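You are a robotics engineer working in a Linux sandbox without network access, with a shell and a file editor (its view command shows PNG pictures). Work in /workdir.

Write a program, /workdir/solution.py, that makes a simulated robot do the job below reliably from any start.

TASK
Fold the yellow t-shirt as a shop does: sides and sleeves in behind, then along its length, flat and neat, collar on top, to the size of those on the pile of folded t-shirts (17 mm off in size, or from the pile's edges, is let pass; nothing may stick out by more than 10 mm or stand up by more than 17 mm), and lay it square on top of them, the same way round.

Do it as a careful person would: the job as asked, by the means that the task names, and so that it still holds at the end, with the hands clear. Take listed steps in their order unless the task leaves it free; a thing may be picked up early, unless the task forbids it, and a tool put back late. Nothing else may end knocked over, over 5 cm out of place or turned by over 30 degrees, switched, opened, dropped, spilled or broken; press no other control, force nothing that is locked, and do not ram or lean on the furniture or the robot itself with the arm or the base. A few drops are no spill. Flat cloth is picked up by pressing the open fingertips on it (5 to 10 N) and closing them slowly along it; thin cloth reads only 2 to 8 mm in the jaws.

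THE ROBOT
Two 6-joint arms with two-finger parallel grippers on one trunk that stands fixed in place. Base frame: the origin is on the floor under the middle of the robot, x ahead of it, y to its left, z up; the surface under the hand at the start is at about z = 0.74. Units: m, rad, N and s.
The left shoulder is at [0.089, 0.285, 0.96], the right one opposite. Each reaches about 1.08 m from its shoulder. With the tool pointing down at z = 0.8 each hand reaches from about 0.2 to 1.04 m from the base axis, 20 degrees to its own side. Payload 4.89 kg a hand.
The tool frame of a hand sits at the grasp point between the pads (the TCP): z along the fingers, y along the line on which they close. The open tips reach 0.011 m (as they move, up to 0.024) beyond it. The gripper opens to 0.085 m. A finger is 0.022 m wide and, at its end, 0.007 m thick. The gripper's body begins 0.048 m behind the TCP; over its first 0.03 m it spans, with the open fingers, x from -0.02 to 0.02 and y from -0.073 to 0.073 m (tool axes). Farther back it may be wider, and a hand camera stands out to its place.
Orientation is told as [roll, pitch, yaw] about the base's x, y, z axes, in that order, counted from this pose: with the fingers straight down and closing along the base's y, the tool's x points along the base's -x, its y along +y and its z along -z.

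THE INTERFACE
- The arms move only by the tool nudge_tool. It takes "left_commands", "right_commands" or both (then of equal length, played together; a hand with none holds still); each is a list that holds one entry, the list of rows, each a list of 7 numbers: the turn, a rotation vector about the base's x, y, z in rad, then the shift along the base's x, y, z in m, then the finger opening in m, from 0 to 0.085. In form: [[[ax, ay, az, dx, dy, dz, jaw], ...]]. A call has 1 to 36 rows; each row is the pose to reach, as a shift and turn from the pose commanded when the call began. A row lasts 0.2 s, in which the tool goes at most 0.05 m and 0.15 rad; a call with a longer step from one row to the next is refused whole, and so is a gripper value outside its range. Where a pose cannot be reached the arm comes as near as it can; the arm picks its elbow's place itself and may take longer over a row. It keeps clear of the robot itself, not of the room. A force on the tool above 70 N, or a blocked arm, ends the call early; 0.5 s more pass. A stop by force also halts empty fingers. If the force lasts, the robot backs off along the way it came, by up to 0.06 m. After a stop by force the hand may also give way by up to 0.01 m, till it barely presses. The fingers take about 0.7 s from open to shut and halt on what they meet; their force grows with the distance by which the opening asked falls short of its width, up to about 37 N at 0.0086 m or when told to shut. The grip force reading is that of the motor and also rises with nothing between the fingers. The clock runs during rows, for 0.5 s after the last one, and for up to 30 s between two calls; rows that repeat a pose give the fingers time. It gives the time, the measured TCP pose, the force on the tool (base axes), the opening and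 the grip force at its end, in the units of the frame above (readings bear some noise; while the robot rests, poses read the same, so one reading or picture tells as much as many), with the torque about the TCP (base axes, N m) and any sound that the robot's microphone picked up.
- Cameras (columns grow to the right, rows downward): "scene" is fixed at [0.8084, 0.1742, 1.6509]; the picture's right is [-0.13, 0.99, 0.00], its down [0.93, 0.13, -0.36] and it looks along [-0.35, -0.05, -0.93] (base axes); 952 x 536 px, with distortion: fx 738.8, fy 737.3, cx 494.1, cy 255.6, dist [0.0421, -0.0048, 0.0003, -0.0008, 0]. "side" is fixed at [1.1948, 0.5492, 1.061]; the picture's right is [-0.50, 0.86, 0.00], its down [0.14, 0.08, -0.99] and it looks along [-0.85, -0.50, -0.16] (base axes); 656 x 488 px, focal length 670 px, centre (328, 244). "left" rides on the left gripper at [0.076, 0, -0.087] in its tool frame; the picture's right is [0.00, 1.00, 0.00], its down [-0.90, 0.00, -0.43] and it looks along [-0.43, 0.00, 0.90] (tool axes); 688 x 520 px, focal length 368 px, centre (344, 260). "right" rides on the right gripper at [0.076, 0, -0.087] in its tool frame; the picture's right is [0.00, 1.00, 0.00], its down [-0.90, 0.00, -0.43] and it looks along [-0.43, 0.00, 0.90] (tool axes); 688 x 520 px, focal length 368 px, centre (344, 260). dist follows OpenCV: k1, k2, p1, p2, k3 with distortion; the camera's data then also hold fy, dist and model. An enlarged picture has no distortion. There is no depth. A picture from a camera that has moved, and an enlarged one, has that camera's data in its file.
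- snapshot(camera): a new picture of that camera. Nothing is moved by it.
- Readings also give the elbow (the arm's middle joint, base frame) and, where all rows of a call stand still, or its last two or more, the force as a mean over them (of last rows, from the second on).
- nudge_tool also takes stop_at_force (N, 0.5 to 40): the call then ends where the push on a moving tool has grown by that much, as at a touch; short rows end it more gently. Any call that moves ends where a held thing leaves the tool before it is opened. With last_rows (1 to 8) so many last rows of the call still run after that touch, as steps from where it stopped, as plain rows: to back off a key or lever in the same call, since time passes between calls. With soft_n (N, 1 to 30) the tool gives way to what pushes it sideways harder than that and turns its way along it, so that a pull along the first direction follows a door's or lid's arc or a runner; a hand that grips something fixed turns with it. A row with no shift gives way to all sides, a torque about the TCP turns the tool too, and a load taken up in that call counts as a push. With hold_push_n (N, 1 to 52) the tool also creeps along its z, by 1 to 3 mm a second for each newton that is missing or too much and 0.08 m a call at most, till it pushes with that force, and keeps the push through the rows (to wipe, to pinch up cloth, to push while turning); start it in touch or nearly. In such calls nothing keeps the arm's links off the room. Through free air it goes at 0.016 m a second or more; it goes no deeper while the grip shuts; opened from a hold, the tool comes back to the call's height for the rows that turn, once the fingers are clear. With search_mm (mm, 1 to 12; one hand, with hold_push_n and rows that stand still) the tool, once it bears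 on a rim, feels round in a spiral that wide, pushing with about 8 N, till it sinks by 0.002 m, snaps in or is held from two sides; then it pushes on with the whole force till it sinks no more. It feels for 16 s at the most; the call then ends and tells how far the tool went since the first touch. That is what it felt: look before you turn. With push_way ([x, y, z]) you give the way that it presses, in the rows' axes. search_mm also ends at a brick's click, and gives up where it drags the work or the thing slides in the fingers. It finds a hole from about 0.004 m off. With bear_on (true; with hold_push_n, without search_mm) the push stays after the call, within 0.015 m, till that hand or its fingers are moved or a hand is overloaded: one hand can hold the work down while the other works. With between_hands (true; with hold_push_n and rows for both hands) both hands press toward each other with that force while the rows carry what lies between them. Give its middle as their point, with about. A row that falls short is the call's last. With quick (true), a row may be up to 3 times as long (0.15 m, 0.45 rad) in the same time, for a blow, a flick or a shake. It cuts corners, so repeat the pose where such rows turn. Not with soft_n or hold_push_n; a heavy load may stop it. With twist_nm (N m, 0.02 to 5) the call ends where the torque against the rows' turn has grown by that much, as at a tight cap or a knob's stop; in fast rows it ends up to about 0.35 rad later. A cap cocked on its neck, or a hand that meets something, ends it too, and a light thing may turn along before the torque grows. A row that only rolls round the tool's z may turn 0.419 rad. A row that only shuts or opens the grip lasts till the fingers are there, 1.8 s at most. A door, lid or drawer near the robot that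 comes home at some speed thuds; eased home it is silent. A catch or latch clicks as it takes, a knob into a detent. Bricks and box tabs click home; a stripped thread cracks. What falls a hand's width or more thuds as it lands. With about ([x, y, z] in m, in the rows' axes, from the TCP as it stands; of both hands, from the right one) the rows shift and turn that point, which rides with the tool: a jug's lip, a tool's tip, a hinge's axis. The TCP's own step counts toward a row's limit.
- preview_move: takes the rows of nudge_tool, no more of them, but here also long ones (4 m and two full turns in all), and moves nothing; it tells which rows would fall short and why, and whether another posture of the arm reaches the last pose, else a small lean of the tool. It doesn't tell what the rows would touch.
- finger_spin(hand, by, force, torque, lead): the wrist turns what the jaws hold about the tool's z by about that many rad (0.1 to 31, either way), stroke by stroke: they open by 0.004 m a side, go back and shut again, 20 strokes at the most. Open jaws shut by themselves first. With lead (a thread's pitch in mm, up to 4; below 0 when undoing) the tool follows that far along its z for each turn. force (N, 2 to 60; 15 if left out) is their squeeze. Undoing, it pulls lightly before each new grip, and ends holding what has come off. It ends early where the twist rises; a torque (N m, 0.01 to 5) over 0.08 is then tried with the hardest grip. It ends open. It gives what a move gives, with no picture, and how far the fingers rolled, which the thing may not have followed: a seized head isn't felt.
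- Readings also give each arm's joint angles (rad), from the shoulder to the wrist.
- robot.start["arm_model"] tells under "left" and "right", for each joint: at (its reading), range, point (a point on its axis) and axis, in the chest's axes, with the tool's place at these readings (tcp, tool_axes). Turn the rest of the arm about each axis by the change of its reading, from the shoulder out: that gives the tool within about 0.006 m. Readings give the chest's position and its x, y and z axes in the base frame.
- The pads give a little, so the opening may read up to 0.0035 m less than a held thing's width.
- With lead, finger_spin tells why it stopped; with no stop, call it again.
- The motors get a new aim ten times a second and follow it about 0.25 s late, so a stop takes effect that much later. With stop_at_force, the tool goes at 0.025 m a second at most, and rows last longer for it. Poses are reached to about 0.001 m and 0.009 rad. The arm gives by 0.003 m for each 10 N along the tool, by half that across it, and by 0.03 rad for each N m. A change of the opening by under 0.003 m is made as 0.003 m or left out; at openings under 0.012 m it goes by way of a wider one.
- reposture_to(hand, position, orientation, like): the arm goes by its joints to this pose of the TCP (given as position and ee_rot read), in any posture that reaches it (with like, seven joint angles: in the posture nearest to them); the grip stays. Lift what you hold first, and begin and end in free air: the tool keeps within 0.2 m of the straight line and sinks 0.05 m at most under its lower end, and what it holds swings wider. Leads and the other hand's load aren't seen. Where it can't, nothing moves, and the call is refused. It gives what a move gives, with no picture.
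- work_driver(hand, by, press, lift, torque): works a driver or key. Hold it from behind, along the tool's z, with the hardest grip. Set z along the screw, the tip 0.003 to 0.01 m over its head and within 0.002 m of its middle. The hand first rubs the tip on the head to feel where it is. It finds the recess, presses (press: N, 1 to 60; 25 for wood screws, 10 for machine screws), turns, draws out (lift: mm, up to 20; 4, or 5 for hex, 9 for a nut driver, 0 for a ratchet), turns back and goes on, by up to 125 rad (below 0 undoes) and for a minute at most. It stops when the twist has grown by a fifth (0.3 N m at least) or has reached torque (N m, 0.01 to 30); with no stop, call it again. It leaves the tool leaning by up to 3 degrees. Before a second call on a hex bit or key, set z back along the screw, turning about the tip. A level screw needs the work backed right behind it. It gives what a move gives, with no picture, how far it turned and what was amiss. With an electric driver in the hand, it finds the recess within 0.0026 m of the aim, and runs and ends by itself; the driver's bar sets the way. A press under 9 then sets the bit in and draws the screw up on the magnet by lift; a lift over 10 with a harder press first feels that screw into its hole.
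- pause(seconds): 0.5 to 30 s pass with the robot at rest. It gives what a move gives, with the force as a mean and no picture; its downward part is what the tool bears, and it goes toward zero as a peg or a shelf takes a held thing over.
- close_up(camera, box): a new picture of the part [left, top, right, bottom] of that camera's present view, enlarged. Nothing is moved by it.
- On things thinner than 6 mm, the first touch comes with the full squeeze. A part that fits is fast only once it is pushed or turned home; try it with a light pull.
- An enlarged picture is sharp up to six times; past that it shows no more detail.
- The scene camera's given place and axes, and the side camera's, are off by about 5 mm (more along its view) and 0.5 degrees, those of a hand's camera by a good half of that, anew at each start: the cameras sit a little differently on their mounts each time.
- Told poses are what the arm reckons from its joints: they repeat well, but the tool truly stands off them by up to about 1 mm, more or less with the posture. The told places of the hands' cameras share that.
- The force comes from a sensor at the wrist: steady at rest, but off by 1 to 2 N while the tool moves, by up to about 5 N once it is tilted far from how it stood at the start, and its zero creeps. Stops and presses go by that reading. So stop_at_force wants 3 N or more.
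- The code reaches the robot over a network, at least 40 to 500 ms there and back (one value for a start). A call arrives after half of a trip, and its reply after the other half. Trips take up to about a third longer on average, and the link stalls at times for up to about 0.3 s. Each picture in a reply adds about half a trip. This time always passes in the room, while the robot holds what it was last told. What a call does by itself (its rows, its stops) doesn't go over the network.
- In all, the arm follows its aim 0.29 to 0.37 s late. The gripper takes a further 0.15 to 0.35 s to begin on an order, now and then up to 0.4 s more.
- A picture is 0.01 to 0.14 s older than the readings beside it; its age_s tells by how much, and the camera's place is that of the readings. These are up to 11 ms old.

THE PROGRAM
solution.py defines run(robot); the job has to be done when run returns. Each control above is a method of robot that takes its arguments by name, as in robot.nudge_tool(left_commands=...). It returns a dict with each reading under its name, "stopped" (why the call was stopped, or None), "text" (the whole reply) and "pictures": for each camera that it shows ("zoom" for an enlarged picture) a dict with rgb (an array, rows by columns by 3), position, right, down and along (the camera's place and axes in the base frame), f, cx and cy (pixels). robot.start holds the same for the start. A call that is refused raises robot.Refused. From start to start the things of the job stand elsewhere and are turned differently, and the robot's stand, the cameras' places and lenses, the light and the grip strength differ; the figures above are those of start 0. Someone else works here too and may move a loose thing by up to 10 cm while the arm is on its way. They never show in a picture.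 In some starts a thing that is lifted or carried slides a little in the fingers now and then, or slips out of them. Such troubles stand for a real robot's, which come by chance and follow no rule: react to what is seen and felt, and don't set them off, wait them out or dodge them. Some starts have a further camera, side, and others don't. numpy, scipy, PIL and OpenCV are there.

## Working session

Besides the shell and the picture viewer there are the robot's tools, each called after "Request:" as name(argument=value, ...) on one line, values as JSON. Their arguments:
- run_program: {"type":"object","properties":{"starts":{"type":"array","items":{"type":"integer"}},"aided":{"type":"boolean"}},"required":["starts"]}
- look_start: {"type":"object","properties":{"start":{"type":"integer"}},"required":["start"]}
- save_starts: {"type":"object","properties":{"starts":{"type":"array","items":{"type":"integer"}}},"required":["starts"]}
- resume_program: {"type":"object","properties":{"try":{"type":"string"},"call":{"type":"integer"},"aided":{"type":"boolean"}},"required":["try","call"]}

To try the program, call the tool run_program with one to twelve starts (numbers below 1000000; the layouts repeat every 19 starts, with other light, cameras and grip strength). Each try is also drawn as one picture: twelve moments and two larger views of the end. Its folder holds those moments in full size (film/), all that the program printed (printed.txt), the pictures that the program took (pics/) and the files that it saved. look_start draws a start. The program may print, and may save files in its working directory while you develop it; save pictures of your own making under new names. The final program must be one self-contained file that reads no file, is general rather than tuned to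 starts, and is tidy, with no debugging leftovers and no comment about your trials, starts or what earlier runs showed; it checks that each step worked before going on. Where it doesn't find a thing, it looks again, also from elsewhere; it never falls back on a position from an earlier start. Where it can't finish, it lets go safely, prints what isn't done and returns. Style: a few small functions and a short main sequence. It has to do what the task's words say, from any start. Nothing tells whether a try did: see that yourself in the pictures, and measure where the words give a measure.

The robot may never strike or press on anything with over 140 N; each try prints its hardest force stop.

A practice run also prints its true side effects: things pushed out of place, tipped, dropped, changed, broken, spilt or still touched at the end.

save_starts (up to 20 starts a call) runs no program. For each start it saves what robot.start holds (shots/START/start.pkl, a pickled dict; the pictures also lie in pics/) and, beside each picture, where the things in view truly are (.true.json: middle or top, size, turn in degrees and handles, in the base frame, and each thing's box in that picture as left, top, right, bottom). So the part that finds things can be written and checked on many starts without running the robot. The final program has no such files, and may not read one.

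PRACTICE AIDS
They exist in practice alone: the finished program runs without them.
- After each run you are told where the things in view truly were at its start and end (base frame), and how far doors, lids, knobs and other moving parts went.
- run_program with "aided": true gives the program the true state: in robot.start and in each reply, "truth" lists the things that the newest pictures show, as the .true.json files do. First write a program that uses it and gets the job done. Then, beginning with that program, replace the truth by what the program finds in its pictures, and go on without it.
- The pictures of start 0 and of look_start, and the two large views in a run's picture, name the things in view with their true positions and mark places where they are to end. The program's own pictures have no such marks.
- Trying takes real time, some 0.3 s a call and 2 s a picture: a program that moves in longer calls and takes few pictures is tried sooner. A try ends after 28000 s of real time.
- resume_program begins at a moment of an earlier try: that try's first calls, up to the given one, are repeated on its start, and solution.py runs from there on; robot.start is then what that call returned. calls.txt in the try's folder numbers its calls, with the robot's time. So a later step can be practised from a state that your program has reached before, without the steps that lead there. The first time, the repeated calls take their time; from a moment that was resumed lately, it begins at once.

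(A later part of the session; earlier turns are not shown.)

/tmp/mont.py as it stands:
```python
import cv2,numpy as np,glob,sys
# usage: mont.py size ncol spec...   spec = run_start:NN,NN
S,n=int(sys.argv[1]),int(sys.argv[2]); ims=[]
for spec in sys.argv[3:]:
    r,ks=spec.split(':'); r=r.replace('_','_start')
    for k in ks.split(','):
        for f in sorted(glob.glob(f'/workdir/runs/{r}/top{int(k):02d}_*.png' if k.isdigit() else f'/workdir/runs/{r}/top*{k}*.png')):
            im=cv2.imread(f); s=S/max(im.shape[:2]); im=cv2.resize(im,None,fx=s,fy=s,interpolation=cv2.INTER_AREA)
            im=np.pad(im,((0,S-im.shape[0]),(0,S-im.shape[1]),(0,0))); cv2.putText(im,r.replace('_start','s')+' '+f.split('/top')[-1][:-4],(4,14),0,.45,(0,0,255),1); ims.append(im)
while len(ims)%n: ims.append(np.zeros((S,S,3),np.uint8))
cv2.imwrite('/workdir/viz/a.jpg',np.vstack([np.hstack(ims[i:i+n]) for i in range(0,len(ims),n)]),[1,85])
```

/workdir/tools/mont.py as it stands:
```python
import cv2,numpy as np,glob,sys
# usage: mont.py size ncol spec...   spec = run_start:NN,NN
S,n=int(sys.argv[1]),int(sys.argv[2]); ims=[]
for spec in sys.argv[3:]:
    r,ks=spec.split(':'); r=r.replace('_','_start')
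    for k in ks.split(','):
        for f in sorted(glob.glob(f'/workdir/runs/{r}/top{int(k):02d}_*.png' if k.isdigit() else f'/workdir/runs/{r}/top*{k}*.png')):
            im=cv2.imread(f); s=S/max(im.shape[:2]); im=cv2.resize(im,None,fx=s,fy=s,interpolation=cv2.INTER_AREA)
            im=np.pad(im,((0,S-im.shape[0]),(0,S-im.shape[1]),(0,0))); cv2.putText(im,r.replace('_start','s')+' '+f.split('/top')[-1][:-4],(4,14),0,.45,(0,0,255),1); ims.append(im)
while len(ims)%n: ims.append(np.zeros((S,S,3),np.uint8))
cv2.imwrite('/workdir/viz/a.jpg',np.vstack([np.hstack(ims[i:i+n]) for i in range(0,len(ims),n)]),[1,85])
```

```bash
cd /workdir; for s in 1 3 12; do grep -A9 "0.0 16" runs/042_start$s/log.txt | cut -c1-200; done; grep -h "NOROOM" runs/042_start7/log.txt | cut -c1-700; grep -h -A4 "force 10" runs/041*/log.txt | cut -c1-200; grep -B3 -A3 "slide" runs/041_start2/log.txt | cut -c1-200 | tail -12; python3 tools/mont.py 300 7 042_1:3,4,5,6,7,8 042_3:6,7,8,9,10 042_12:3,4,5,6,7,8 042_7:5,6,7,8,9,10 042_10:3,4,5,6,7,8,9 042_8:3,4,5,6,8
```

```text
   SLIDE [0.7 +0.19j 0.34+0.24j] 0.0 16 {'left': 'lean 0.00'}
[85 t=177.5 w=696] travel<press<slide | l [0.9333, 0.3161, 0.8464] F[-0.3, -0.4, 0.0] j0.0825 | r [0.4065, -0.6572, 1.0851] F[0.1, 0.4, 0.0] j0.0853 
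[86 t=180.7 w=700] press<slide<draw_pile | l [0.9333, 0.3162, 0.7926] F[1.0, -0.4, 1.2] j0.0825 stopped in row 7 (left hand): the force on the tool changed by as much as was asked; the commanded pose 
[87 t=183.4 w=706] slide<draw_pile<stack | l [0.9334, 0.3157, 0.7868] F[-1.9, -0.8, 12.8] j0.0813 
[88 t=187.1 w=712] slide<draw_pile<stack | l [0.7196, 0.0306, 0.7848] F[4.7, 6.0, 16.1] j0.0835 
[89 t=188.3 w=715] slide<draw_pile<stack | l [0.7159, 0.0293, 0.8199] F[-0.4, -0.3, 0.1] j0.0795 stopped in row 3 (left hand): the held thing left the tool; the commanded pose is now the measured one
   PRINT Setback: stopped in row 3 (left hand): the held thing left the tool; the commanded pose is now the measured one
[90 t=194.3 w=719] travel | l [0.4071, 0.6561, 1.0843] F[-0.2, -0.4, -1.2] j0.0853 | r [0.4065, -0.6569, 1.0851] F[0.2, 0.2, 0.1] j0.0853 
   SLIDE [0.7 +0.21j 0.42+0.16j] 0.0 16 {'left': 'lean 0.00'}
[109 t=256.6 w=961] travel<press<slide | l [0.9542, 0.3024, 0.8404] F[-0.5, -0.9, 0.6] j0.0824 | r [0.4074, -0.6559, 1.0846] F[0.1, -0.1, 0.0] j0.0853 
[110 t=259.5 w=964] press<slide<draw_pile | l [0.9543, 0.3025, 0.7934] F[-0.3, 0.0, 0.3] j0.0824 stopped in row 6 (left hand): the force on the tool changed by as much as was asked; the commanded pose
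[111 t=261.5 w=967] slide<draw_pile<stack | l [0.9543, 0.3021, 0.7878] F[-2.8, 0.3, 14.0] j0.082 
[112 t=265.4 w=976] slide<draw_pile<stack | l [0.7288, 0.1426, 0.7866] F[4.5, 3.5, 16.5] j0.0832 
[113 t=266.8 w=979] slide<draw_pile<stack | l [0.725, 0.1413, 0.8296] F[-0.9, 0.3, -0.4] j0.0752 stopped in row 4 (left hand): the held thing left the tool; the commanded pose is now the measured one
   PRINT Setback: stopped in row 4 (left hand): the held thing left the tool; the commanded pose is now the measured one
[114 t=271.7 w=983] travel | l [0.4063, 0.6564, 1.0849] F[-0.7, -0.8, 0.6] j0.0848 | r [0.4064, -0.6563, 1.0847] F[0.2, 0.0, 0.0] j0.0853 
   SLIDE [0.66+0.19j 0.29+0.21j] 0.0 16 {'left': 'lean 0.00'}
[85 t=202.1 w=735] travel<press<slide | l [0.9411, 0.2495, 0.846] F[0.2, -0.1, -0.2] j0.0825 | r [0.4077, -0.6568, 1.0848] F[0.0, 0.3, 0.2] j0.0851 
[86 t=205.4 w=740] press<slide<draw_pile | l [0.9408, 0.2494, 0.7936] F[-0.1, 0.0, 1.3] j0.0799 stopped in row 7 (left hand): the force on the tool changed by as much as was asked; the commanded pose 
[87 t=207.5 w=744] slide<draw_pile<stack | l [0.9416, 0.249, 0.7874] F[-1.5, -1.2, 12.6] j0.0829 
[88 t=211.3 w=752] slide<draw_pile<stack | l [0.6933, -0.0251, 0.7859] F[5.4, 6.0, 16.5] j0.0844 
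[89 t=212.5 w=754] slide<draw_pile<stack | l [0.689, -0.0271, 0.8168] F[0.8, 0.0, -0.5] j0.0795 stopped in row 3 (left hand): the held thing left the tool; the commanded pose is now the measured one
   PRINT Setback: stopped in row 3 (left hand): the held thing left the tool; the commanded pose is now the measured one
[90 t=218.3 w=758] travel | l [0.4073, 0.6571, 1.0831] F[-0.1, -0.1, -0.1] j0.0825 | r [0.4065, -0.6573, 1.0846] F[-0.3, -0.3, 0.3] j0.0851 
   NOROOM travel<look_down_on<see_yellow ({'left': {'span': 0.472, 'roll': 0.32, 'wall': 0.934, 'table': 0.05}, 'right': {'span': 0.762, 'roll': 0.21, 'wall': 0.01, 'table': 0.05}}, 0.388, [1, 21, 21]) from {'left': [0.41, 0.66, 0.32, 0.6, 0.0, 0.0, 0.08], 'right': [0.45, -0.33, 0.4, 0.0, 0.2, 0.0, 0.08]} now 0.060 to {'left': [0.41, 0.66, 0.32, 0.6, 0.0, 0.0, 0.08], 'right': [0.75, -0.58, 0.34, -0.23, -0.18, 0.04, 0.08]}
force 10
[19 t=44.0 w=296]  | l [0.6926, 0.1315, 0.7885] F[2.6, 3.8, 8.4] j0.0803 
[20 t=46.7 w=303]  | l [0.692, 0.1314, 0.8649] F[0.0, 0.0, 0.0] j0.0792 
[21 t=51.3 w=308] travel<survey<find_pile | l [0.4058, 0.6571, 1.0844] F[0.1, 0.1, -0.2] j0.0852 | r [0.6186, -0.0685, 1.161] F[0.3, -1.4, 0.7] j0.0852 
[22] snapshot {'camera': 'right'} survey<find_pile<see_pile
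      K [[0.712, 0.101, 0.741], [0.737, 0.163, 0.741], [0.753, 0.202, 0.745], [0.687, 0.022, 0.741]] n [0.798, 0.189, 0.741] top 0.813 open 0.24 c [0.706, 0.119, 0.766]
   SHIRT area 0.035 up False score 99 uneven 18.94 collar 0.53 at (0.4+0.2j) dir 76
   SLIDE (0.4+0.2j) (0.17+0.3j) 0.0
[13 t=26.5 w=88] travel<press<slide | l [0.7041, 0.1236, 0.8127] F[0.3, -0.1, 0.1] j0.0792 | r [0.4063, -0.6572, 1.0843] F[-0.3, -0.6, -0.3] j0.0852 
[14 t=29.4 w=175] press<slide | l [0.7047, 0.1236, 0.766] F[0.1, -0.2, 0.9] j0.0796 stopped in row 7 (left hand): the force on the tool changed by as much as was asked; the commanded pose now li
[15 t=32.4 w=220] slide | l [0.606, -0.1091, 0.762] F[0.0, 1.6, 3.6] j0.0796 
[16 t=34.2 w=263] slide | l [0.606, -0.1092, 0.841] F[0.1, 0.1, -0.1] j0.0792 
[17 t=37.9 w=281] travel<press | l [0.8256, 0.3046, 0.8453] F[0.0, 0.4, -0.3] j0.0792 | r [0.4064, -0.657, 1.0845] F[0.0, -0.4, -0.2] j0.0852 
[18 t=41.1 w=288] press | l [0.8261, 0.3044, 0.7941] F[0.3, 0.2, 0.1] j0.0792 stopped in row 7 (left hand): the force on the tool changed by as much as was asked; the commanded pose now li
force 10
```

View /workdir/viz/a.jpg

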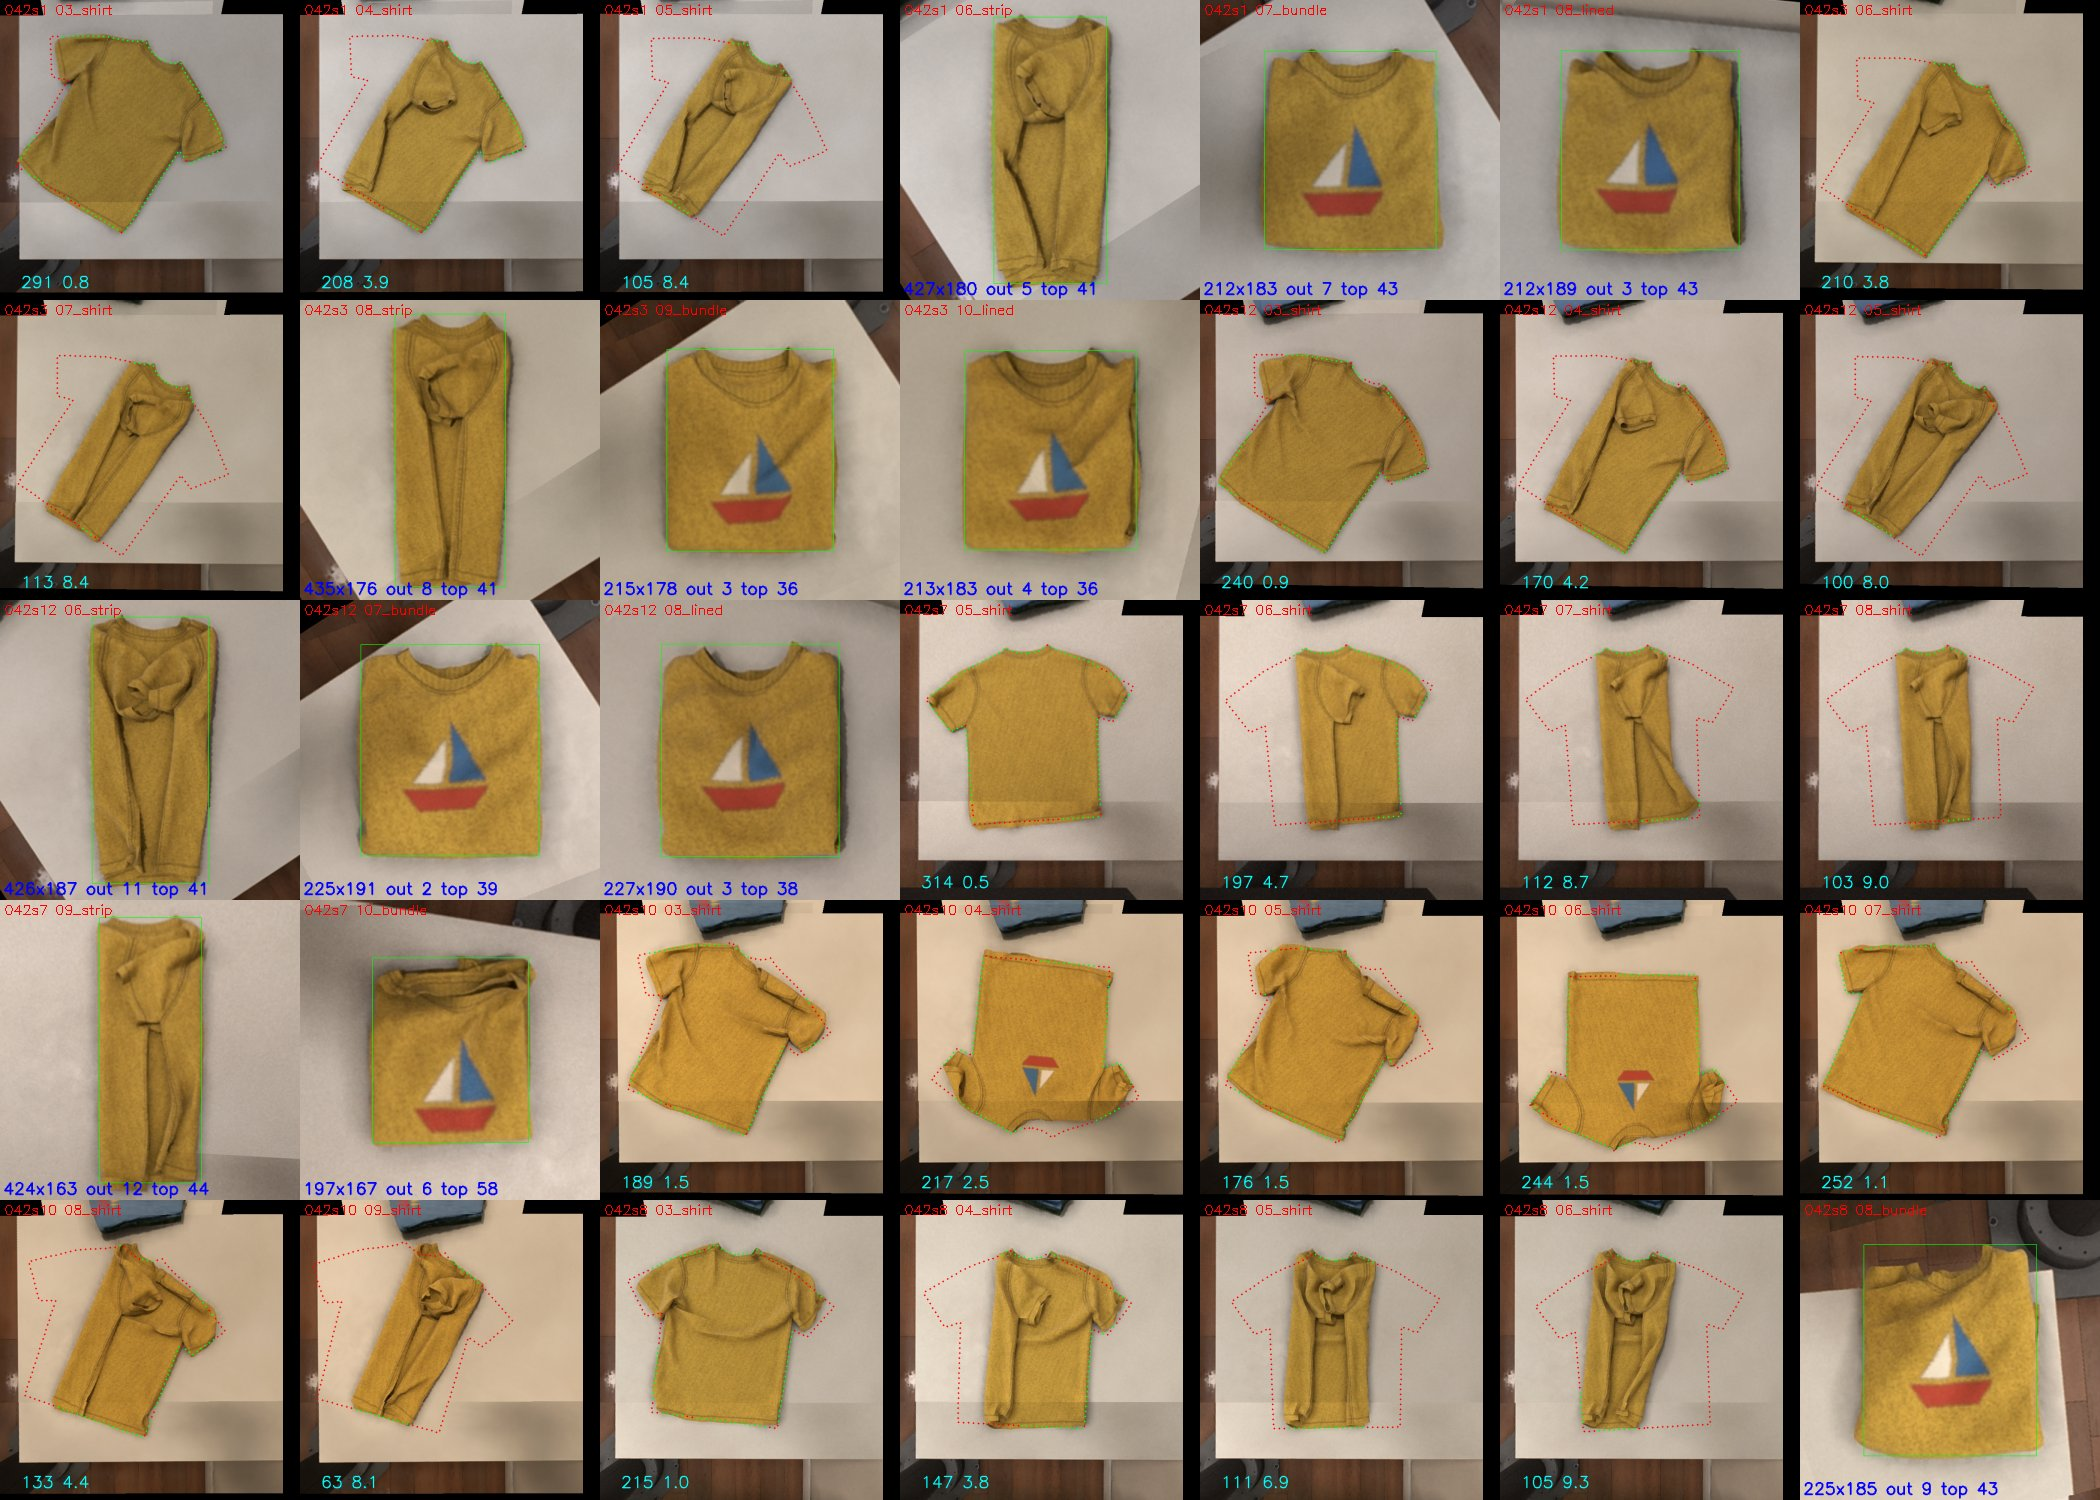

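```bash
cd /workdir; cat tools/dataset.py; cat /tmp/collars.py | head -30; ls /tmp/ds | wc -l; grep -A7 "BOX strip" runs/042_start7/log.txt | cut -c1-220;  grep -B1 -A6 "PINCH" runs/042_start8/log.txt | grep -A7 "0.4.*0.0" | tail -9 | cut -c1-220; ls runs/042_start7/film
```

```text
"""dataset.py 'runglob,..' -> /tmp/ds/RUN_k.pkl with (view crop, patch) of each logged SHIRT with area>.06"""
import sys,glob,re,pickle; sys.path.insert(0,'/workdir/tools')
from hooks import *
from geo import loadpic
os.makedirs('/tmp/ds',exist_ok=True)
for d in sorted(x for g in sys.argv[1].split(',') for x in glob.glob('runs/'+g)):
    t=saved_table(int(d.split('start')[1]))
    files=[f for f in sorted(glob.glob(d+'/pics/*.png')) if re.search('(left|right).png',f) and '/000_' not in f]
    k=n=0
    grid = t.place(np.add.outer(np.arange(1.0, -0.1, -0.001), 1j * np.arange(-0.08, 0.72, 0.001)))[350:,:760]
    for l in open(d+'/log.txt'):
        if re.search(r"snapshot \{'camera': '(left|right)",l): k+=1
        if l.startswith('      K'): K=l
        m=re.match(r'   SHIRT area (\S+) up (\S+)',l)
        if m:
            n+=1
            if float(m[1])>.06:
                view=top_view([loadpic(f) for f in files[k-2:k]],grid,.003)
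                pickle.dump((cv2.imencode('.png',view)[1],grid[0,0],grid[1,0]-grid[0,0],grid[0,1]-grid[0,0],float(m[1]),m[2]=='True',K),open(f'/tmp/ds/{d[5:]}_{n:02d}.pkl','wb'))
import sys,glob,pickle; sys.path[:0]=['/workdir/tools','/workdir']
from main import *
def px(grid,z):
    a=(z-grid[0,0]); return int(round(dot(a,grid[0,1]-grid[0,0])/abs(grid[0,1]-grid[0,0])**2)),int(round(dot(a,grid[1,0]-grid[0,0])/abs(grid[1,0]-grid[0,0])**2))
tiles=[]
for f in sorted(glob.glob('/tmp/ds/03[69]*.pkl')+glob.glob('/tmp/ds/040*.pkl')):
    enc,g0,dr,dc,area,face,K=pickle.load(open(f,'rb'))
    if area<.128 or face: continue
    view=cv2.imdecode(enc,1); grid=g0+np.add.outer(np.arange(view.shape[0])*dr,np.arange(view.shape[1])*dc)
    p=largest_patch(is_yellow(view),grid); s=Shirt.__new__(Shirt); Shirt.__init__(s,view,grid,p)
    g=s.neck+s.up*np.add.outer(np.arange(.03,-.20,-.0016),1j*np.arange(.265,-.265,-.0016))
    rows,cols=(((g-g0)/e).real.astype(np.float32) for e in (dr,dc)); im=cv2.remap(view,cols,rows,cv2.INTER_AREA)
    for q in (s.collar.place+s.collar.up*PATTERN.points[COLLAR]): cv2.circle(im,px(g,q),1,(255,0,0),-1)
    spine, hem = s.collar.place - sum(s.hem_corners.values()) / 2, s.hem_corners[1] - s.hem_corners[-1]
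    outline = (s.points - s.collar.place) / unit(spine); waists = [np.ptp(np.r_[0, outline.imag[np.abs(outline.real + d) < 0.004]]) for d in (0.25, 0.33)]
    cv2.putText(im,'%s c%.2f u%.1f'%(f[8:-4].replace('start',''),s.collar.match,s.unevenness()),(60,105),0,.45,(0,0,255),1)
    cv2.putText(im,'L%.0f w%.0f %.0f h%.0f'%(1000*abs(spine),1000*waists[0],1000*waists[1],1000*abs(hem)),(70,125),0,.45,(0,0,255),1)
    tiles.append(im[...,::-1])
n=6; tiles+=[tiles[0]*0]*(-len(tiles)%n); cv2.imwrite('/workdir/viz/a.jpg',np.vstack([np.hstack(tiles[i:i+n]) for i in range(0,len(tiles),n)])); print(len(tiles))
240
   BOX strip 0.424 x 0.163 extent [-0.224 -0.085  0.083] top 0.784 local (0.295+0.285j)
   PINCH {'left': ((0.478+0.204j), 'lean 0.45'), 'right': ((0.482+0.345j), 'lean 0.25')}
[91 t=221.7 w=825] travel<pinch<fold | l [0.7126, -0.239, 0.8731] F[-0.4, -0.8, 0.4] j0.0456 | r [0.7178, -0.3967, 0.8717] F[-0.4, 1.0, 0.8] j0.044 
[92 t=223.6 w=830] pinch<fold<fold_length | l [0.7125, -0.2394, 0.7658] F[0.2, -0.7, 5.1] j0.0456 | r [0.7179, -0.3967, 0.7655] F[-0.5, 1.4, 7.6] j0.0444 
[93 t=225.7 w=846] pinch<fold<fold_length | l [0.6913, -0.2402, 0.7688] F[0.5, -1.1, 6.3] j0.0036 | r [0.6966, -0.3984, 0.7684] F[2.2, 1.7, 9.7] j0.004 
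[94 t=229.1 w=875] fold<fold_length | l [0.2995, -0.263, 0.7901] F[-0.6, -0.5, 0.3] j0.0036 | r [0.32, -0.4195, 0.7901] F[0.4, 1.4, 1.6] j0.0036 
[95 t=230.8 w=886] let_go<fold<fold_length | l [0.2996, -0.2627, 0.7925] F[-0.7, -0.4, -0.5] j0.0204 | r [0.3201, -0.4195, 0.7902] F[-0.2, 0.9, 1.0] j0.0204 
[96 t=232.3 w=896] let_go<fold<fold_length | l [0.2993, -0.2623, 0.8822] F[-0.3, -0.5, -0.7] j0.0204 | r [0.32, -0.4189, 0.8802] F[0.0, 0.8, 0.1] j0.0204 
--
   MARKS lined hem(23,0,6) hem(32,-57,8) cuff(15,25,33) cuff(-0,40,13) neck(87,8,10)
   PINCH {'right': ((0.649+0.444j), 'lean 0.20')}
[113 t=235.7 w=866] travel<pinch<tow | l [0.4069, 0.6568, 1.0845] F[0.2, 0.1, -0.6] j0.0848 | r [0.9333, -0.6892, 0.8764] F[0.3, 0.1, 0.4] j0.0337 
[114 t=237.4 w=871] pinch<tow<stack | r [0.9349, -0.6898, 0.7674] F[-0.5, -0.6, 3.3] j0.0337 
[115 t=239.6 w=886] pinch<tow<stack | r [0.9337, -0.6952, 0.7669] F[0.6, -2.4, 4.4] j0.0043 
[116 t=242.1 w=906] tow<stack | r [0.9983, -0.4158, 0.8188] F[-0.1, -0.7, 0.9] j0.004 
[117 t=243.4 w=914] let_go<tow<stack | r [0.9982, -0.4163, 0.8183] F[0.1, 0.2, 0.5] j0.0201 
[118 t=245.1 w=922] let_go<tow<stack | r [1.0023, -0.3923, 0.9086] F[0.5, 0.5, 0.7] j0.0201 
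00_0s.png
01_20s.png
02_35s.png
03_60s.png
04_85s.png
05_111s.png
06_127s.png
07_151s.png
08_178s.png
09_213s.png
10_238s.png
11_274s.png
```

```bash
cd /workdir && wc -l main.py tools/hooks.py && sed -n 1,420p main.py
```

```text
 1279 main.py
  155 tools/hooks.py
 1434 total
"""Spread out a crumpled yellow t-shirt, fold it as a shop does and lay it on the pile.

Places and directions on the table are complex numbers x + iy of the base frame.
A hand's pose is [x, y, height of the shut fingertips over the table, yaw, lean x, lean y, opening].
"""
from contextlib import contextmanager, suppress
from itertools import combinations, permutations, product
from types import SimpleNamespace

import cv2
import numpy as np
from scipy.ndimage import gaussian_filter, gaussian_filter1d, maximum_filter1d, median_filter
from scipy.spatial import cKDTree
from scipy.spatial.transform import Rotation

HANDS = ("left", "right")
SIDE = {"left": 1, "right": -1}
OTHER = {"left": "right", "right": "left"}
BASE = {"left": 0.06 + 0.42j, "right": 0.06 - 0.42j}
BASE_Z, TABLE_Z, TABLE_DEPTH = 0.96, 0.74, 0.70
FINGERTIP, OPEN = 0.0245, 0.085
TOOL_DOWN = np.diag([-1.0, 1.0, -1.0])
UP = np.array([0.0, 0.0, 1.0])
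SHOULDER_EXTRA, HEM_TAPER, LENGTH_EXTRA, ARCH, EDGE_AHEAD = 0.001, 0.018, 0.024, 0.5, 0.008
SIDE_BITE, FIRST_BITE, LEAN_COST = 0.018, 0.026, 2.0


class Setback(Exception):
    """A step did not work; the shirt has to be looked at anew."""


class Unable(Exception):
    """The job cannot be carried on."""


# ---------------------------------------------------------------- geometry

def unit(z):
    return z / (np.abs(z) + 1e-12)


def dot(a, b):
    return (a * np.conj(b)).real


def length(v):
    return np.linalg.norm(v, axis=-1)


def median(z):
    return complex(np.median(z.real), np.median(z.imag))


def space(z, height=0.0):
    return np.stack(np.broadcast_arrays(np.real(z), np.imag(z), height), -1)


def plane(p):
    return p[..., 0] + 1j * p[..., 1]


def pose(place, height, yaw, lean=0j, jaw=0.0):
    return np.stack(np.broadcast_arrays(np.real(place), np.imag(place), height, yaw, np.real(lean), np.imag(lean), jaw), -1)


def moved(q, shift=0j, rise=0.0, jaw=None):
    return q + pose(shift, rise, 0.0, jaw=0.0 if jaw is None else jaw - q[..., 6])


def tool_frames(poses):
    """TCP positions and tool axes of poses."""
    q = np.atleast_2d(poses)
    turn = Rotation.from_rotvec(space(-1j * plane(q[:, 4:6]))) * Rotation.from_rotvec(q[:, 3:4] * UP)
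    axes = turn.as_matrix() @ TOOL_DOWN
    return q[:, :3] + TABLE_Z * UP - FINGERTIP * axes[:, :, 2], axes


def pose_at(hand, tip, axes, jaw):
    """The pose with the fingertips at a point over the table and the tool along given axes."""
    lean = unit(plane(axes[:, 2])) * np.arccos(np.clip(-axes[2, 2], -1, 1))
    ahead = -plane(Rotation.from_rotvec(space(1j * lean)).apply(axes[:, 0]))
    return pose(plane(tip), tip[2], yaw_of(hand, plane(tip), ahead), lean, jaw)


def heading_to(hand, offset):
    """The direction of an arm's plane when its wrist is at an offset from its base."""
    return unit(offset) * np.exp(1j * SIDE[hand] * np.arcsin(np.minimum(1, 0.134 / np.abs(offset))))


def yaw_of(hand, place, ahead):
    """The yaw that turns the side opposite the camera to a direction, within the wrist's range."""
    heading = heading_to(hand, place - BASE[hand])
    return np.angle(heading) + np.angle(ahead / heading)


# ---------------------------------------------------------------- the arms

HAND_BALLS = np.array([
    (0, 0, 0.005, 0.018), (0, 0.035, -0.04, 0.026), (0, -0.035, -0.04, 0.026), (0, 0.04, -0.07, 0.026),
    (0, -0.04, -0.07, 0.026), (0, 0, -0.105, 0.045), (0, 0, -0.16, 0.045), (0, 0, -0.21, 0.045),
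    (0, 0, -0.262, 0.05), (0.08, 0, -0.095, 0.028), (-0.055, 0, -0.10, 0.03)])
RADII = np.r_[HAND_BALLS[:, 3], [0.05] * 4, [0.045] * 5, 0.07, 0.075, [0.055] * 4, 0.075, 0.07, 0.07]
WRIST, SHOULDER = slice(0, 14), slice(-6, None)
UPPER_ARM, FOREARM, LEAST_SPAN, ARM_SPAN = 0.425, 0.392, 0.14, 0.797
BEAM_FRONT, BEAM_TOP, MAST = 0.17, 0.80, 0.06 + 0j


def posture(hand, poses):
    """How far the arm is stretched, its wrist roll, and the centres of balls that cover it."""
    tcp, axes = tool_frames(poses)
    side, base, fingers = SIDE[hand], space(BASE[hand], BASE_Z), axes[:, :, 2]
    wrist = tcp - 0.242 * fingers - base
    heading = heading_to(hand, plane(wrist))
    ahead, across = space(heading), side * space(1j * heading)
    link = side * np.cross(fingers, across)
    link /= length(link)[:, None]
    knuckle = wrist - 0.1 * link
    forearm_end = knuckle + 0.127 * across
    out, high = (forearm_end * ahead).sum(1), forearm_end[:, 2]
    span = np.hypot(out, high)
    lift = np.arctan2(high, out) + np.arccos(
        np.clip((span ** 2 + UPPER_ARM ** 2 - FOREARM ** 2) / (2 * UPPER_ARM * span), -1, 1))
    elbow = UPPER_ARM * (np.cos(lift)[:, None] * ahead + np.sin(lift)[:, None] * UP)
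    arm = [knuckle + 0.03 * link, knuckle - 0.02 * link, (knuckle + forearm_end) / 2, forearm_end + 0.015 * across]
    arm += [forearm_end + t * (elbow - forearm_end) for t in (0.18, 0.36, 0.54, 0.72, 0.88, 1)]
    arm += [t * elbow - 0.14 * across for t in (1, 0.8, 0.6, 0.4, 0.2, 0)] + [0 * elbow, 0 * elbow - 0.1 * UP]
    balls = np.concatenate([tcp[:, None] + np.einsum("nij,kj->nki", axes, HAND_BALLS[:, :3]),
                            np.stack(arm, 1) + base], 1)
    roll = np.arctan2(-(axes[:, :, 0] * np.cross(link, fingers)).sum(1), -(axes[:, :, 0] * link).sum(1))
    return span, roll, balls


def within_reach(hand, poses, way=None):
    """The poses, leaning away from the shoulder (or a given way) as far as it takes to reach them."""
    poses = np.atleast_2d(poses)
    outward = np.zeros_like(poses)
    outward[:, 4:6] = space(unit(plane(poses) - BASE[hand]) if way is None else way)[..., :2]
    outward[posture(hand, poses)[0] <= ARM_SPAN] = 0
    low, high = np.zeros((len(poses), 1)), np.full((len(poses), 1), 1.2)
    for _ in range(9 if outward.any() else 0):
        middle = (low + high) / 2
        reached = posture(hand, poses + middle * outward)[0][:, None] <= ARM_SPAN
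        low, high = np.where(reached, low, middle), np.where(reached, middle, high)
    return poses + high * outward


def timed(start, paths, speed=0.048, turn=0.14):
    """Rows that take the hands from their start poses through the paths, in step with each other."""
    count = max(len(path) for path in paths.values())
    keys = {h: np.array([start[h], *paths.get(h, [])]) for h in HANDS}
    keys = {h: np.pad(k, ((0, count + 1 - len(k)), (0, 0)), "edge") for h, k in keys.items()}
    fine, limit = {h: [keys[h][:1]] for h in HANDS}, []
    for i, step in enumerate(np.broadcast_to(speed, count)):
        change = {h: keys[h][i + 1] - keys[h][i] for h in HANDS}
        n = 1 + int(max(max(6 * length(d[:3]) / step, 6 * length(d[3:6]) / turn) for d in change.values()))
        for h in HANDS:
            fine[h].append(keys[h][i] + np.arange(1, n + 1)[:, None] / n * change[h])
        limit += [step] * n
    fine = {h: within_reach(h, np.concatenate(fine[h])) for h in HANDS}
    effort = 0
    for h in HANDS:
        tcp, axes = tool_frames(fine[h])
        turns = Rotation.from_matrix(axes[1:] @ axes[:-1].transpose(0, 2, 1)).magnitude()
        effort = np.maximum(effort, np.maximum(length(np.diff(tcp, axis=0)) / limit, turns / turn))
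    clock = np.r_[0, np.cumsum(effort + 1e-9)]
    n = int(np.ceil(clock[-1]))
    ticks = clock[-1] * np.arange(1, n + 1) / n
    return {h: np.stack([np.interp(ticks, clock, column) for column in fine[h].T], 1) for h in HANDS}


def gaps(balls, radii, others, other_radii):
    squares = (balls ** 2).sum(2)[:, :, None] + (others ** 2).sum(2)[:, None] - 2 * balls @ others.transpose(0, 2, 1)
    return (np.sqrt(np.abs(squares)) - radii[:, None] - other_radii).min((1, 2))


def clearances(rows, table):
    """For each row, the least room (m) that it leaves to the robot itself, to the wall and table, and in reach."""
    room, balls = [], {}
    for h in HANDS:
        span, roll, balls[h] = posture(h, rows[h])
        wrist = balls[h][:, WRIST]
        over_beam = np.hypot(np.maximum(0, wrist[..., 0] - BEAM_FRONT), np.maximum(0, wrist[..., 2] - BEAM_TOP))
        room += [10 * (ARM_SPAN + 0.006 - span), span - LEAST_SPAN, 0.3 * (3.0 - np.abs(roll)),
                 (TABLE_DEPTH - table.local(plane(balls[h])).imag - RADII).min(1),
                 (balls[h][:, 5:, 2] - RADII[5:]).min(1) - TABLE_Z + 0.01,
                 (np.minimum(over_beam, np.abs(plane(wrist) - MAST) - 0.03) - RADII[WRIST]).min(1),
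                 gaps(wrist, RADII[WRIST], balls[h][:, SHOULDER], RADII[SHOULDER]), np.abs(plane(wrist[:, 8]) - BASE[h]) - 0.18]
    return np.min(np.broadcast_arrays(*room, gaps(balls["left"], RADII, balls["right"], RADII)), 0)


def clearance(rows, table):
    return clearances(rows, table).min()


def roomy(stages, table):
    """The numbers of the candidates that have room at all stages; a stage holds each hand's pose for every candidate."""
    kept = np.arange(len(stages[0]["left"]))
    for stage in stages:
        if len(kept):
            kept = kept[clearances({h: within_reach(h, stage[h][kept]) for h in HANDS}, table) > 0.022]
    return kept


class Arms:
    """Moves the two hands along checked paths and keeps track of where they are."""

    def __init__(self, robot, table):
        self.robot, self.table, self.reading = robot, table, robot.start
        self.pose, self.aim, self.unsure = {}, {}, set()
        for h in HANDS:
            self.take_reading(h)

    def take_reading(self, hand):
        axes = Rotation.from_euler("xyz", self.reading[hand + "_ee_rot"]).as_matrix() @ TOOL_DOWN
        tip = np.array(self.reading[hand + "_position"]) + FINGERTIP * axes[:, 2] - TABLE_Z * UP
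        jaw = self.pose[hand][6] if hand in self.pose else min(OPEN, self.reading[hand + "_gripper_width"])
        self.pose[hand] = self.aim[hand] = pose_at(hand, tip, axes, jaw)

    def room(self, paths, start=None):
        return clearance(timed(start or self.aim, paths), self.table)

    def move(self, paths, speed=0.048, **options):
        """Follows the paths; returns whether a stop that was asked for ended the move."""
        rows = timed(self.aim, paths, speed)
        if clearance(rows, self.table) < min(0.012, clearance(self.pose, self.table) - 0.003):
            raise Setback("no room for a move")
        touched = self.play({h: rows[h] for h in paths}, **options)
        if not touched and not options:
            self.aim.update({h: path[-1] for h, path in paths.items()})
        return touched

    def play(self, rows, **options):
        for first in range(0, len(next(iter(rows.values()))), 36):
            commands, ends = {}, {}
            for h, poses in rows.items():
                part = np.asarray(poses[first:first + 36])
                tcp, axes = tool_frames(np.vstack([self.pose[h], part]))
                turns = Rotation.from_matrix(axes[1:] @ axes[0].T).as_rotvec()
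                commands[h + "_commands"] = [np.c_[turns, tcp[1:] - tcp[0], np.clip(part[:, 6], 0, OPEN)].tolist()]
                ends[h] = part[-1]
            try:
                self.reading = self.robot.nudge_tool(**commands, **options)
            except self.robot.Refused as refusal:
                raise Setback(f"a move was refused: {refusal}") from refusal
            self.pose.update(ends)
            self.aim.update(ends)
            stopped = self.reading["stopped"]
            short = any(length(tool_frames(self.pose[h])[0][0] - self.reading[h + "_position"]) > 0.012 for h in rows)
            for h in rows:
                if stopped or short or "hold_push_n" in options:
                    self.unsure.add(h)
                    self.take_reading(h)
                elif h in self.unsure and self.pose[h][2] > 0.07:
                    self.unsure.remove(h)
                    self.take_reading(h)
            if stopped and "stop_at_force" in options and "as was asked" in stopped:
                return True
            if stopped or short and "hold_push_n" not in options:
                raise Setback(stopped or "a hand fell short of its aim")
        return False

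    def holds(self, hand):
        return self.pose[hand][6] == 0 and self.reading[hand + "_gripper_width"] > 0.0007

    def picture(self, camera):
        return self.robot.snapshot(camera=camera)["pictures"][camera]


# ---------------------------------------------------------------- seeing

def project(picture, points):
    """Pixel places of points in space."""
    d = points - np.asarray(picture["position"])
    depth = np.maximum(d @ np.asarray(picture["along"]), 1e-3)
    x, y = d @ np.asarray(picture["right"]) / depth, d @ np.asarray(picture["down"]) / depth
    if picture.get("dist") is not None:
        k1, k2, p1, p2, k3 = picture["dist"]
        r2 = np.minimum(x * x + y * y, 1.5)
        gain = 1 + k1 * r2 + k2 * r2 ** 2 + k3 * r2 ** 3
        x, y = x * gain + 2 * p1 * x * y + p2 * (r2 + 2 * x * x), y * gain + p1 * (r2 + 2 * y * y) + 2 * p2 * x * y
    columns, rows = picture["f"] * x + picture["cx"], picture.get("fy", picture["f"]) * y + picture["cy"]
    return np.clip(columns, -9, 9999).astype(np.float32), np.clip(rows, -9, 9999).astype(np.float32)


def hsv(rgb):
    return cv2.cvtColor(rgb, cv2.COLOR_RGB2HSV).astype(int).transpose(2, 0, 1)


class Table:
    """The table's corner next to the robot; local places are u + iv, u along its front, v toward the wall."""

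    def __init__(self, pictures):
        grid = np.add.outer(np.arange(-0.3, 1.3, 0.005), 1j * np.arange(-1.1, 1.1, 0.005))
        floor = top = 0
        for picture in pictures:
            hue, saturation, value = hsv(cv2.GaussianBlur(picture["rgb"], (0, 0), 1))
            wood = ((hue < 16) | (hue > 170)) & (saturation > 75) & (value > 25) & (value < 175)
            pale = (saturation < 85) & (value > 95) & ~wood
            pixels = project(picture, space(grid, TABLE_Z))
            floor = np.minimum(1, floor + cv2.remap(wood.astype(np.float32), *pixels, cv2.INTER_LINEAR))
            top = np.minimum(1, top + cv2.remap(pale.astype(np.float32), *pixels, cv2.INTER_LINEAR))
        top = top * (1 - floor)
        edge = (cv2.dilate(floor, np.ones((3, 3))) > 0.5) & (top > 0.5)
        slope = np.gradient(cv2.GaussianBlur(top - floor, (0, 0), 2))
        points, inward = grid[edge], unit(slope[0] + 1j * slope[1])[edge]

        def border(direction):
            votes, bins = np.histogram(dot(points[dot(inward, direction) > 0.9], direction), np.arange(-1.5, 1.5, 0.004))
            votes = np.convolve(votes, [1, 2, 1], "same")
            return np.sqrt(votes.max()), (bins[votes.argmax()] + 0.002) * direction

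        self.along = max(np.exp(1j * np.radians(np.arange(-90, 180, 0.5))), key=lambda d: border(d)[0] + border(-1j * d)[0])
        self.back = -1j * self.along
        self.corner = border(self.along)[1] + border(self.back)[1]

    def place(self, local):
        return self.corner + self.along * np.conj(local)

    def local(self, place):
        return np.conj((place - self.corner) / self.along)


def top_view(pictures, grid, height):
    """What hand pictures show beyond and between the open fingers, as seen from straight above a grid of places."""
    points = space(grid, TABLE_Z + height)
    view, nearest = np.zeros(grid.shape + (3,), np.uint8), np.full(grid.shape, np.inf)
    for picture in pictures:
        columns, rows = project(picture, points)
        high, wide = picture["rgb"].shape[:2]
        beyond = (columns >= 0) & (columns < wide - 1) & (rows >= 0) & (rows < 0.58 * high)
        between = (np.abs(columns - wide / 2) < 0.17 * wide) & (rows >= 0) & (rows < 0.92 * high)
        distance = length(points - picture["position"]) + ~beyond
        better = (beyond | between) & (distance < nearest)
        view[better] = cv2.remap(picture["rgb"], columns, rows, cv2.INTER_LINEAR)[better]
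        nearest[better] = distance[better]
    return view


def tints(view):
    """Log ratios red to green (real) and green to blue (imaginary), which shade does not change."""
    light = np.log(cv2.GaussianBlur(view, (0, 0), 0.8) + 4.0)
    return light[..., 0] - light[..., 1] + 1j * (light[..., 1] - light[..., 2])


def is_yellow(view):
    tint = tints(view)
    return (tint.imag - tint.real > 0.25) & (tint.real > 0.08)


def largest_patch(mask, grid):
    """The largest patch of a mask: its filled area and its outline with outward normals."""
    mask = cv2.morphologyEx(mask.astype(np.uint8), cv2.MORPH_OPEN, np.ones((3, 3)))
    contours = cv2.findContours(mask, cv2.RETR_EXTERNAL, cv2.CHAIN_APPROX_NONE)[0]
    if not contours:
        return None
    contour = max(contours, key=cv2.contourArea)
    filled = cv2.drawContours(np.zeros_like(mask), [contour], 0, 1, -1).astype(bool)
    points = grid[contour[:, 0, 1], contour[:, 0, 0]]
    smooth = gaussian_filter1d(points, 6, mode="wrap")
    normals = 1j * unit(np.roll(smooth, 1) - np.roll(smooth, -1))
    normals *= np.sign(dot(points - points.mean(), normals).sum())
    points = gaussian_filter1d(points, 1.5, mode="wrap")
    return SimpleNamespace(filled=filled, area=filled.sum() * abs(grid[0, 1] - grid[0, 0]) ** 2, centre=grid[filled].mean(),
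                           points=points, normals=normals, tree=cKDTree(space(points)))


def shows_print(view, patch):
    hue, saturation, value = hsv(view)
    printed = patch.filled & (saturation > 70) & (value > 40) & ((hue < 7) | (hue > 85))
    return printed.sum() / patch.filled.sum() * patch.area > 2e-4


def relief(pictures, grid, heights):
    """For each place of a grid, the height at which two pictures show the same grain there."""
    def grain(picture, height):
        light = cv2.remap(picture["rgb"].sum(2).astype(np.float32), *project(picture, space(grid, TABLE_Z + height)), cv2.INTER_LINEAR)
        fine = gaussian_filter(light, 0.8) - gaussian_filter(light, 3)
        return fine / np.sqrt(gaussian_filter(fine ** 2, 3.5) + 0.3)

    agreement = [gaussian_filter(grain(pictures[0], height) * grain(pictures[1], height), 5) for height in heights]
    return median_filter(heights[np.argmax(agreement, 0)], 9)


# Half the outline of the flat shirt: from between the collar's tips, real part up, imaginary part sideways.
CUFF_TOP, CUFF_BOTTOM, HEM_CORNER = -0.114 + 0.25j, -0.194 + 0.195j, -0.42 + 0.152j
HALF_OUTLINE = [("neck", -0.019), ("neck", -0.0135 + 0.03j), ("shoulder", 0.0515j), ("shoulder", -0.0095 + 0.061j),
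                ("shoulder", -0.0235 + 0.089j), ("sleeve", -0.041 + 0.133j), ("sleeve", -0.052 + 0.155j),
                ("cuff", CUFF_TOP), ("armpit", CUFF_BOTTOM), ("side", -0.18 + 0.158j), ("hem", HEM_CORNER),
                (None, HEM_CORNER.real)]


def mirrored(z, side):
    return z.real + 1j * side * np.imag(z)


def make_pattern():
    rows = []
    for (part, a), (_, b) in zip(HALF_OUTLINE, HALF_OUTLINE[1:]):
        n = round(abs(b - a) / 0.004)
        rows += [(mirrored(a + (k + 0.5) / n * (b - a), side), mirrored(-1j * unit(b - a), side), part, side,
                  {"neck": 2.5, "shoulder": 2.0, "side": 0.6, "hem": 0.6}.get(part, 1.0))
                 for k in range(n) for side in (1, -1)]
    return SimpleNamespace(**dict(zip(("points", "normals", "part", "side", "weight"), map(np.array, zip(*rows)))))


PATTERN = make_pattern()
COLLAR = (np.abs(PATTERN.points.imag) < 0.1) & (PATTERN.part != "hem")


def settle_pattern(patch, neck, up, weight=PATTERN.weight):
    """Draws the pattern onto the outline; gives its place and how well each of its points is met."""
    for slack in (0.015, 0.01, 0.007, 0.005, 0.004, 0.004, 0.006):
        points, normals = neck + up * PATTERN.points, up * PATTERN.normals
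        distance, nearest = patch.tree.query(space(points))
        met = np.exp(-(distance / slack) ** 2 / 2) * (dot(normals, patch.normals[nearest]) > 0.85)
        slopes = np.c_[normals.real, normals.imag, dot(1j * (points - neck), normals)]
        weighted = slopes.T * met * weight
        dx, dy, turn = np.linalg.solve(weighted @ slopes + np.diag([0.1, 0.1, 0.002]),
                                       weighted @ dot(patch.points[nearest] - points, normals))
        neck, up = neck + dx + 1j * dy, up * np.exp(1j * turn)
```

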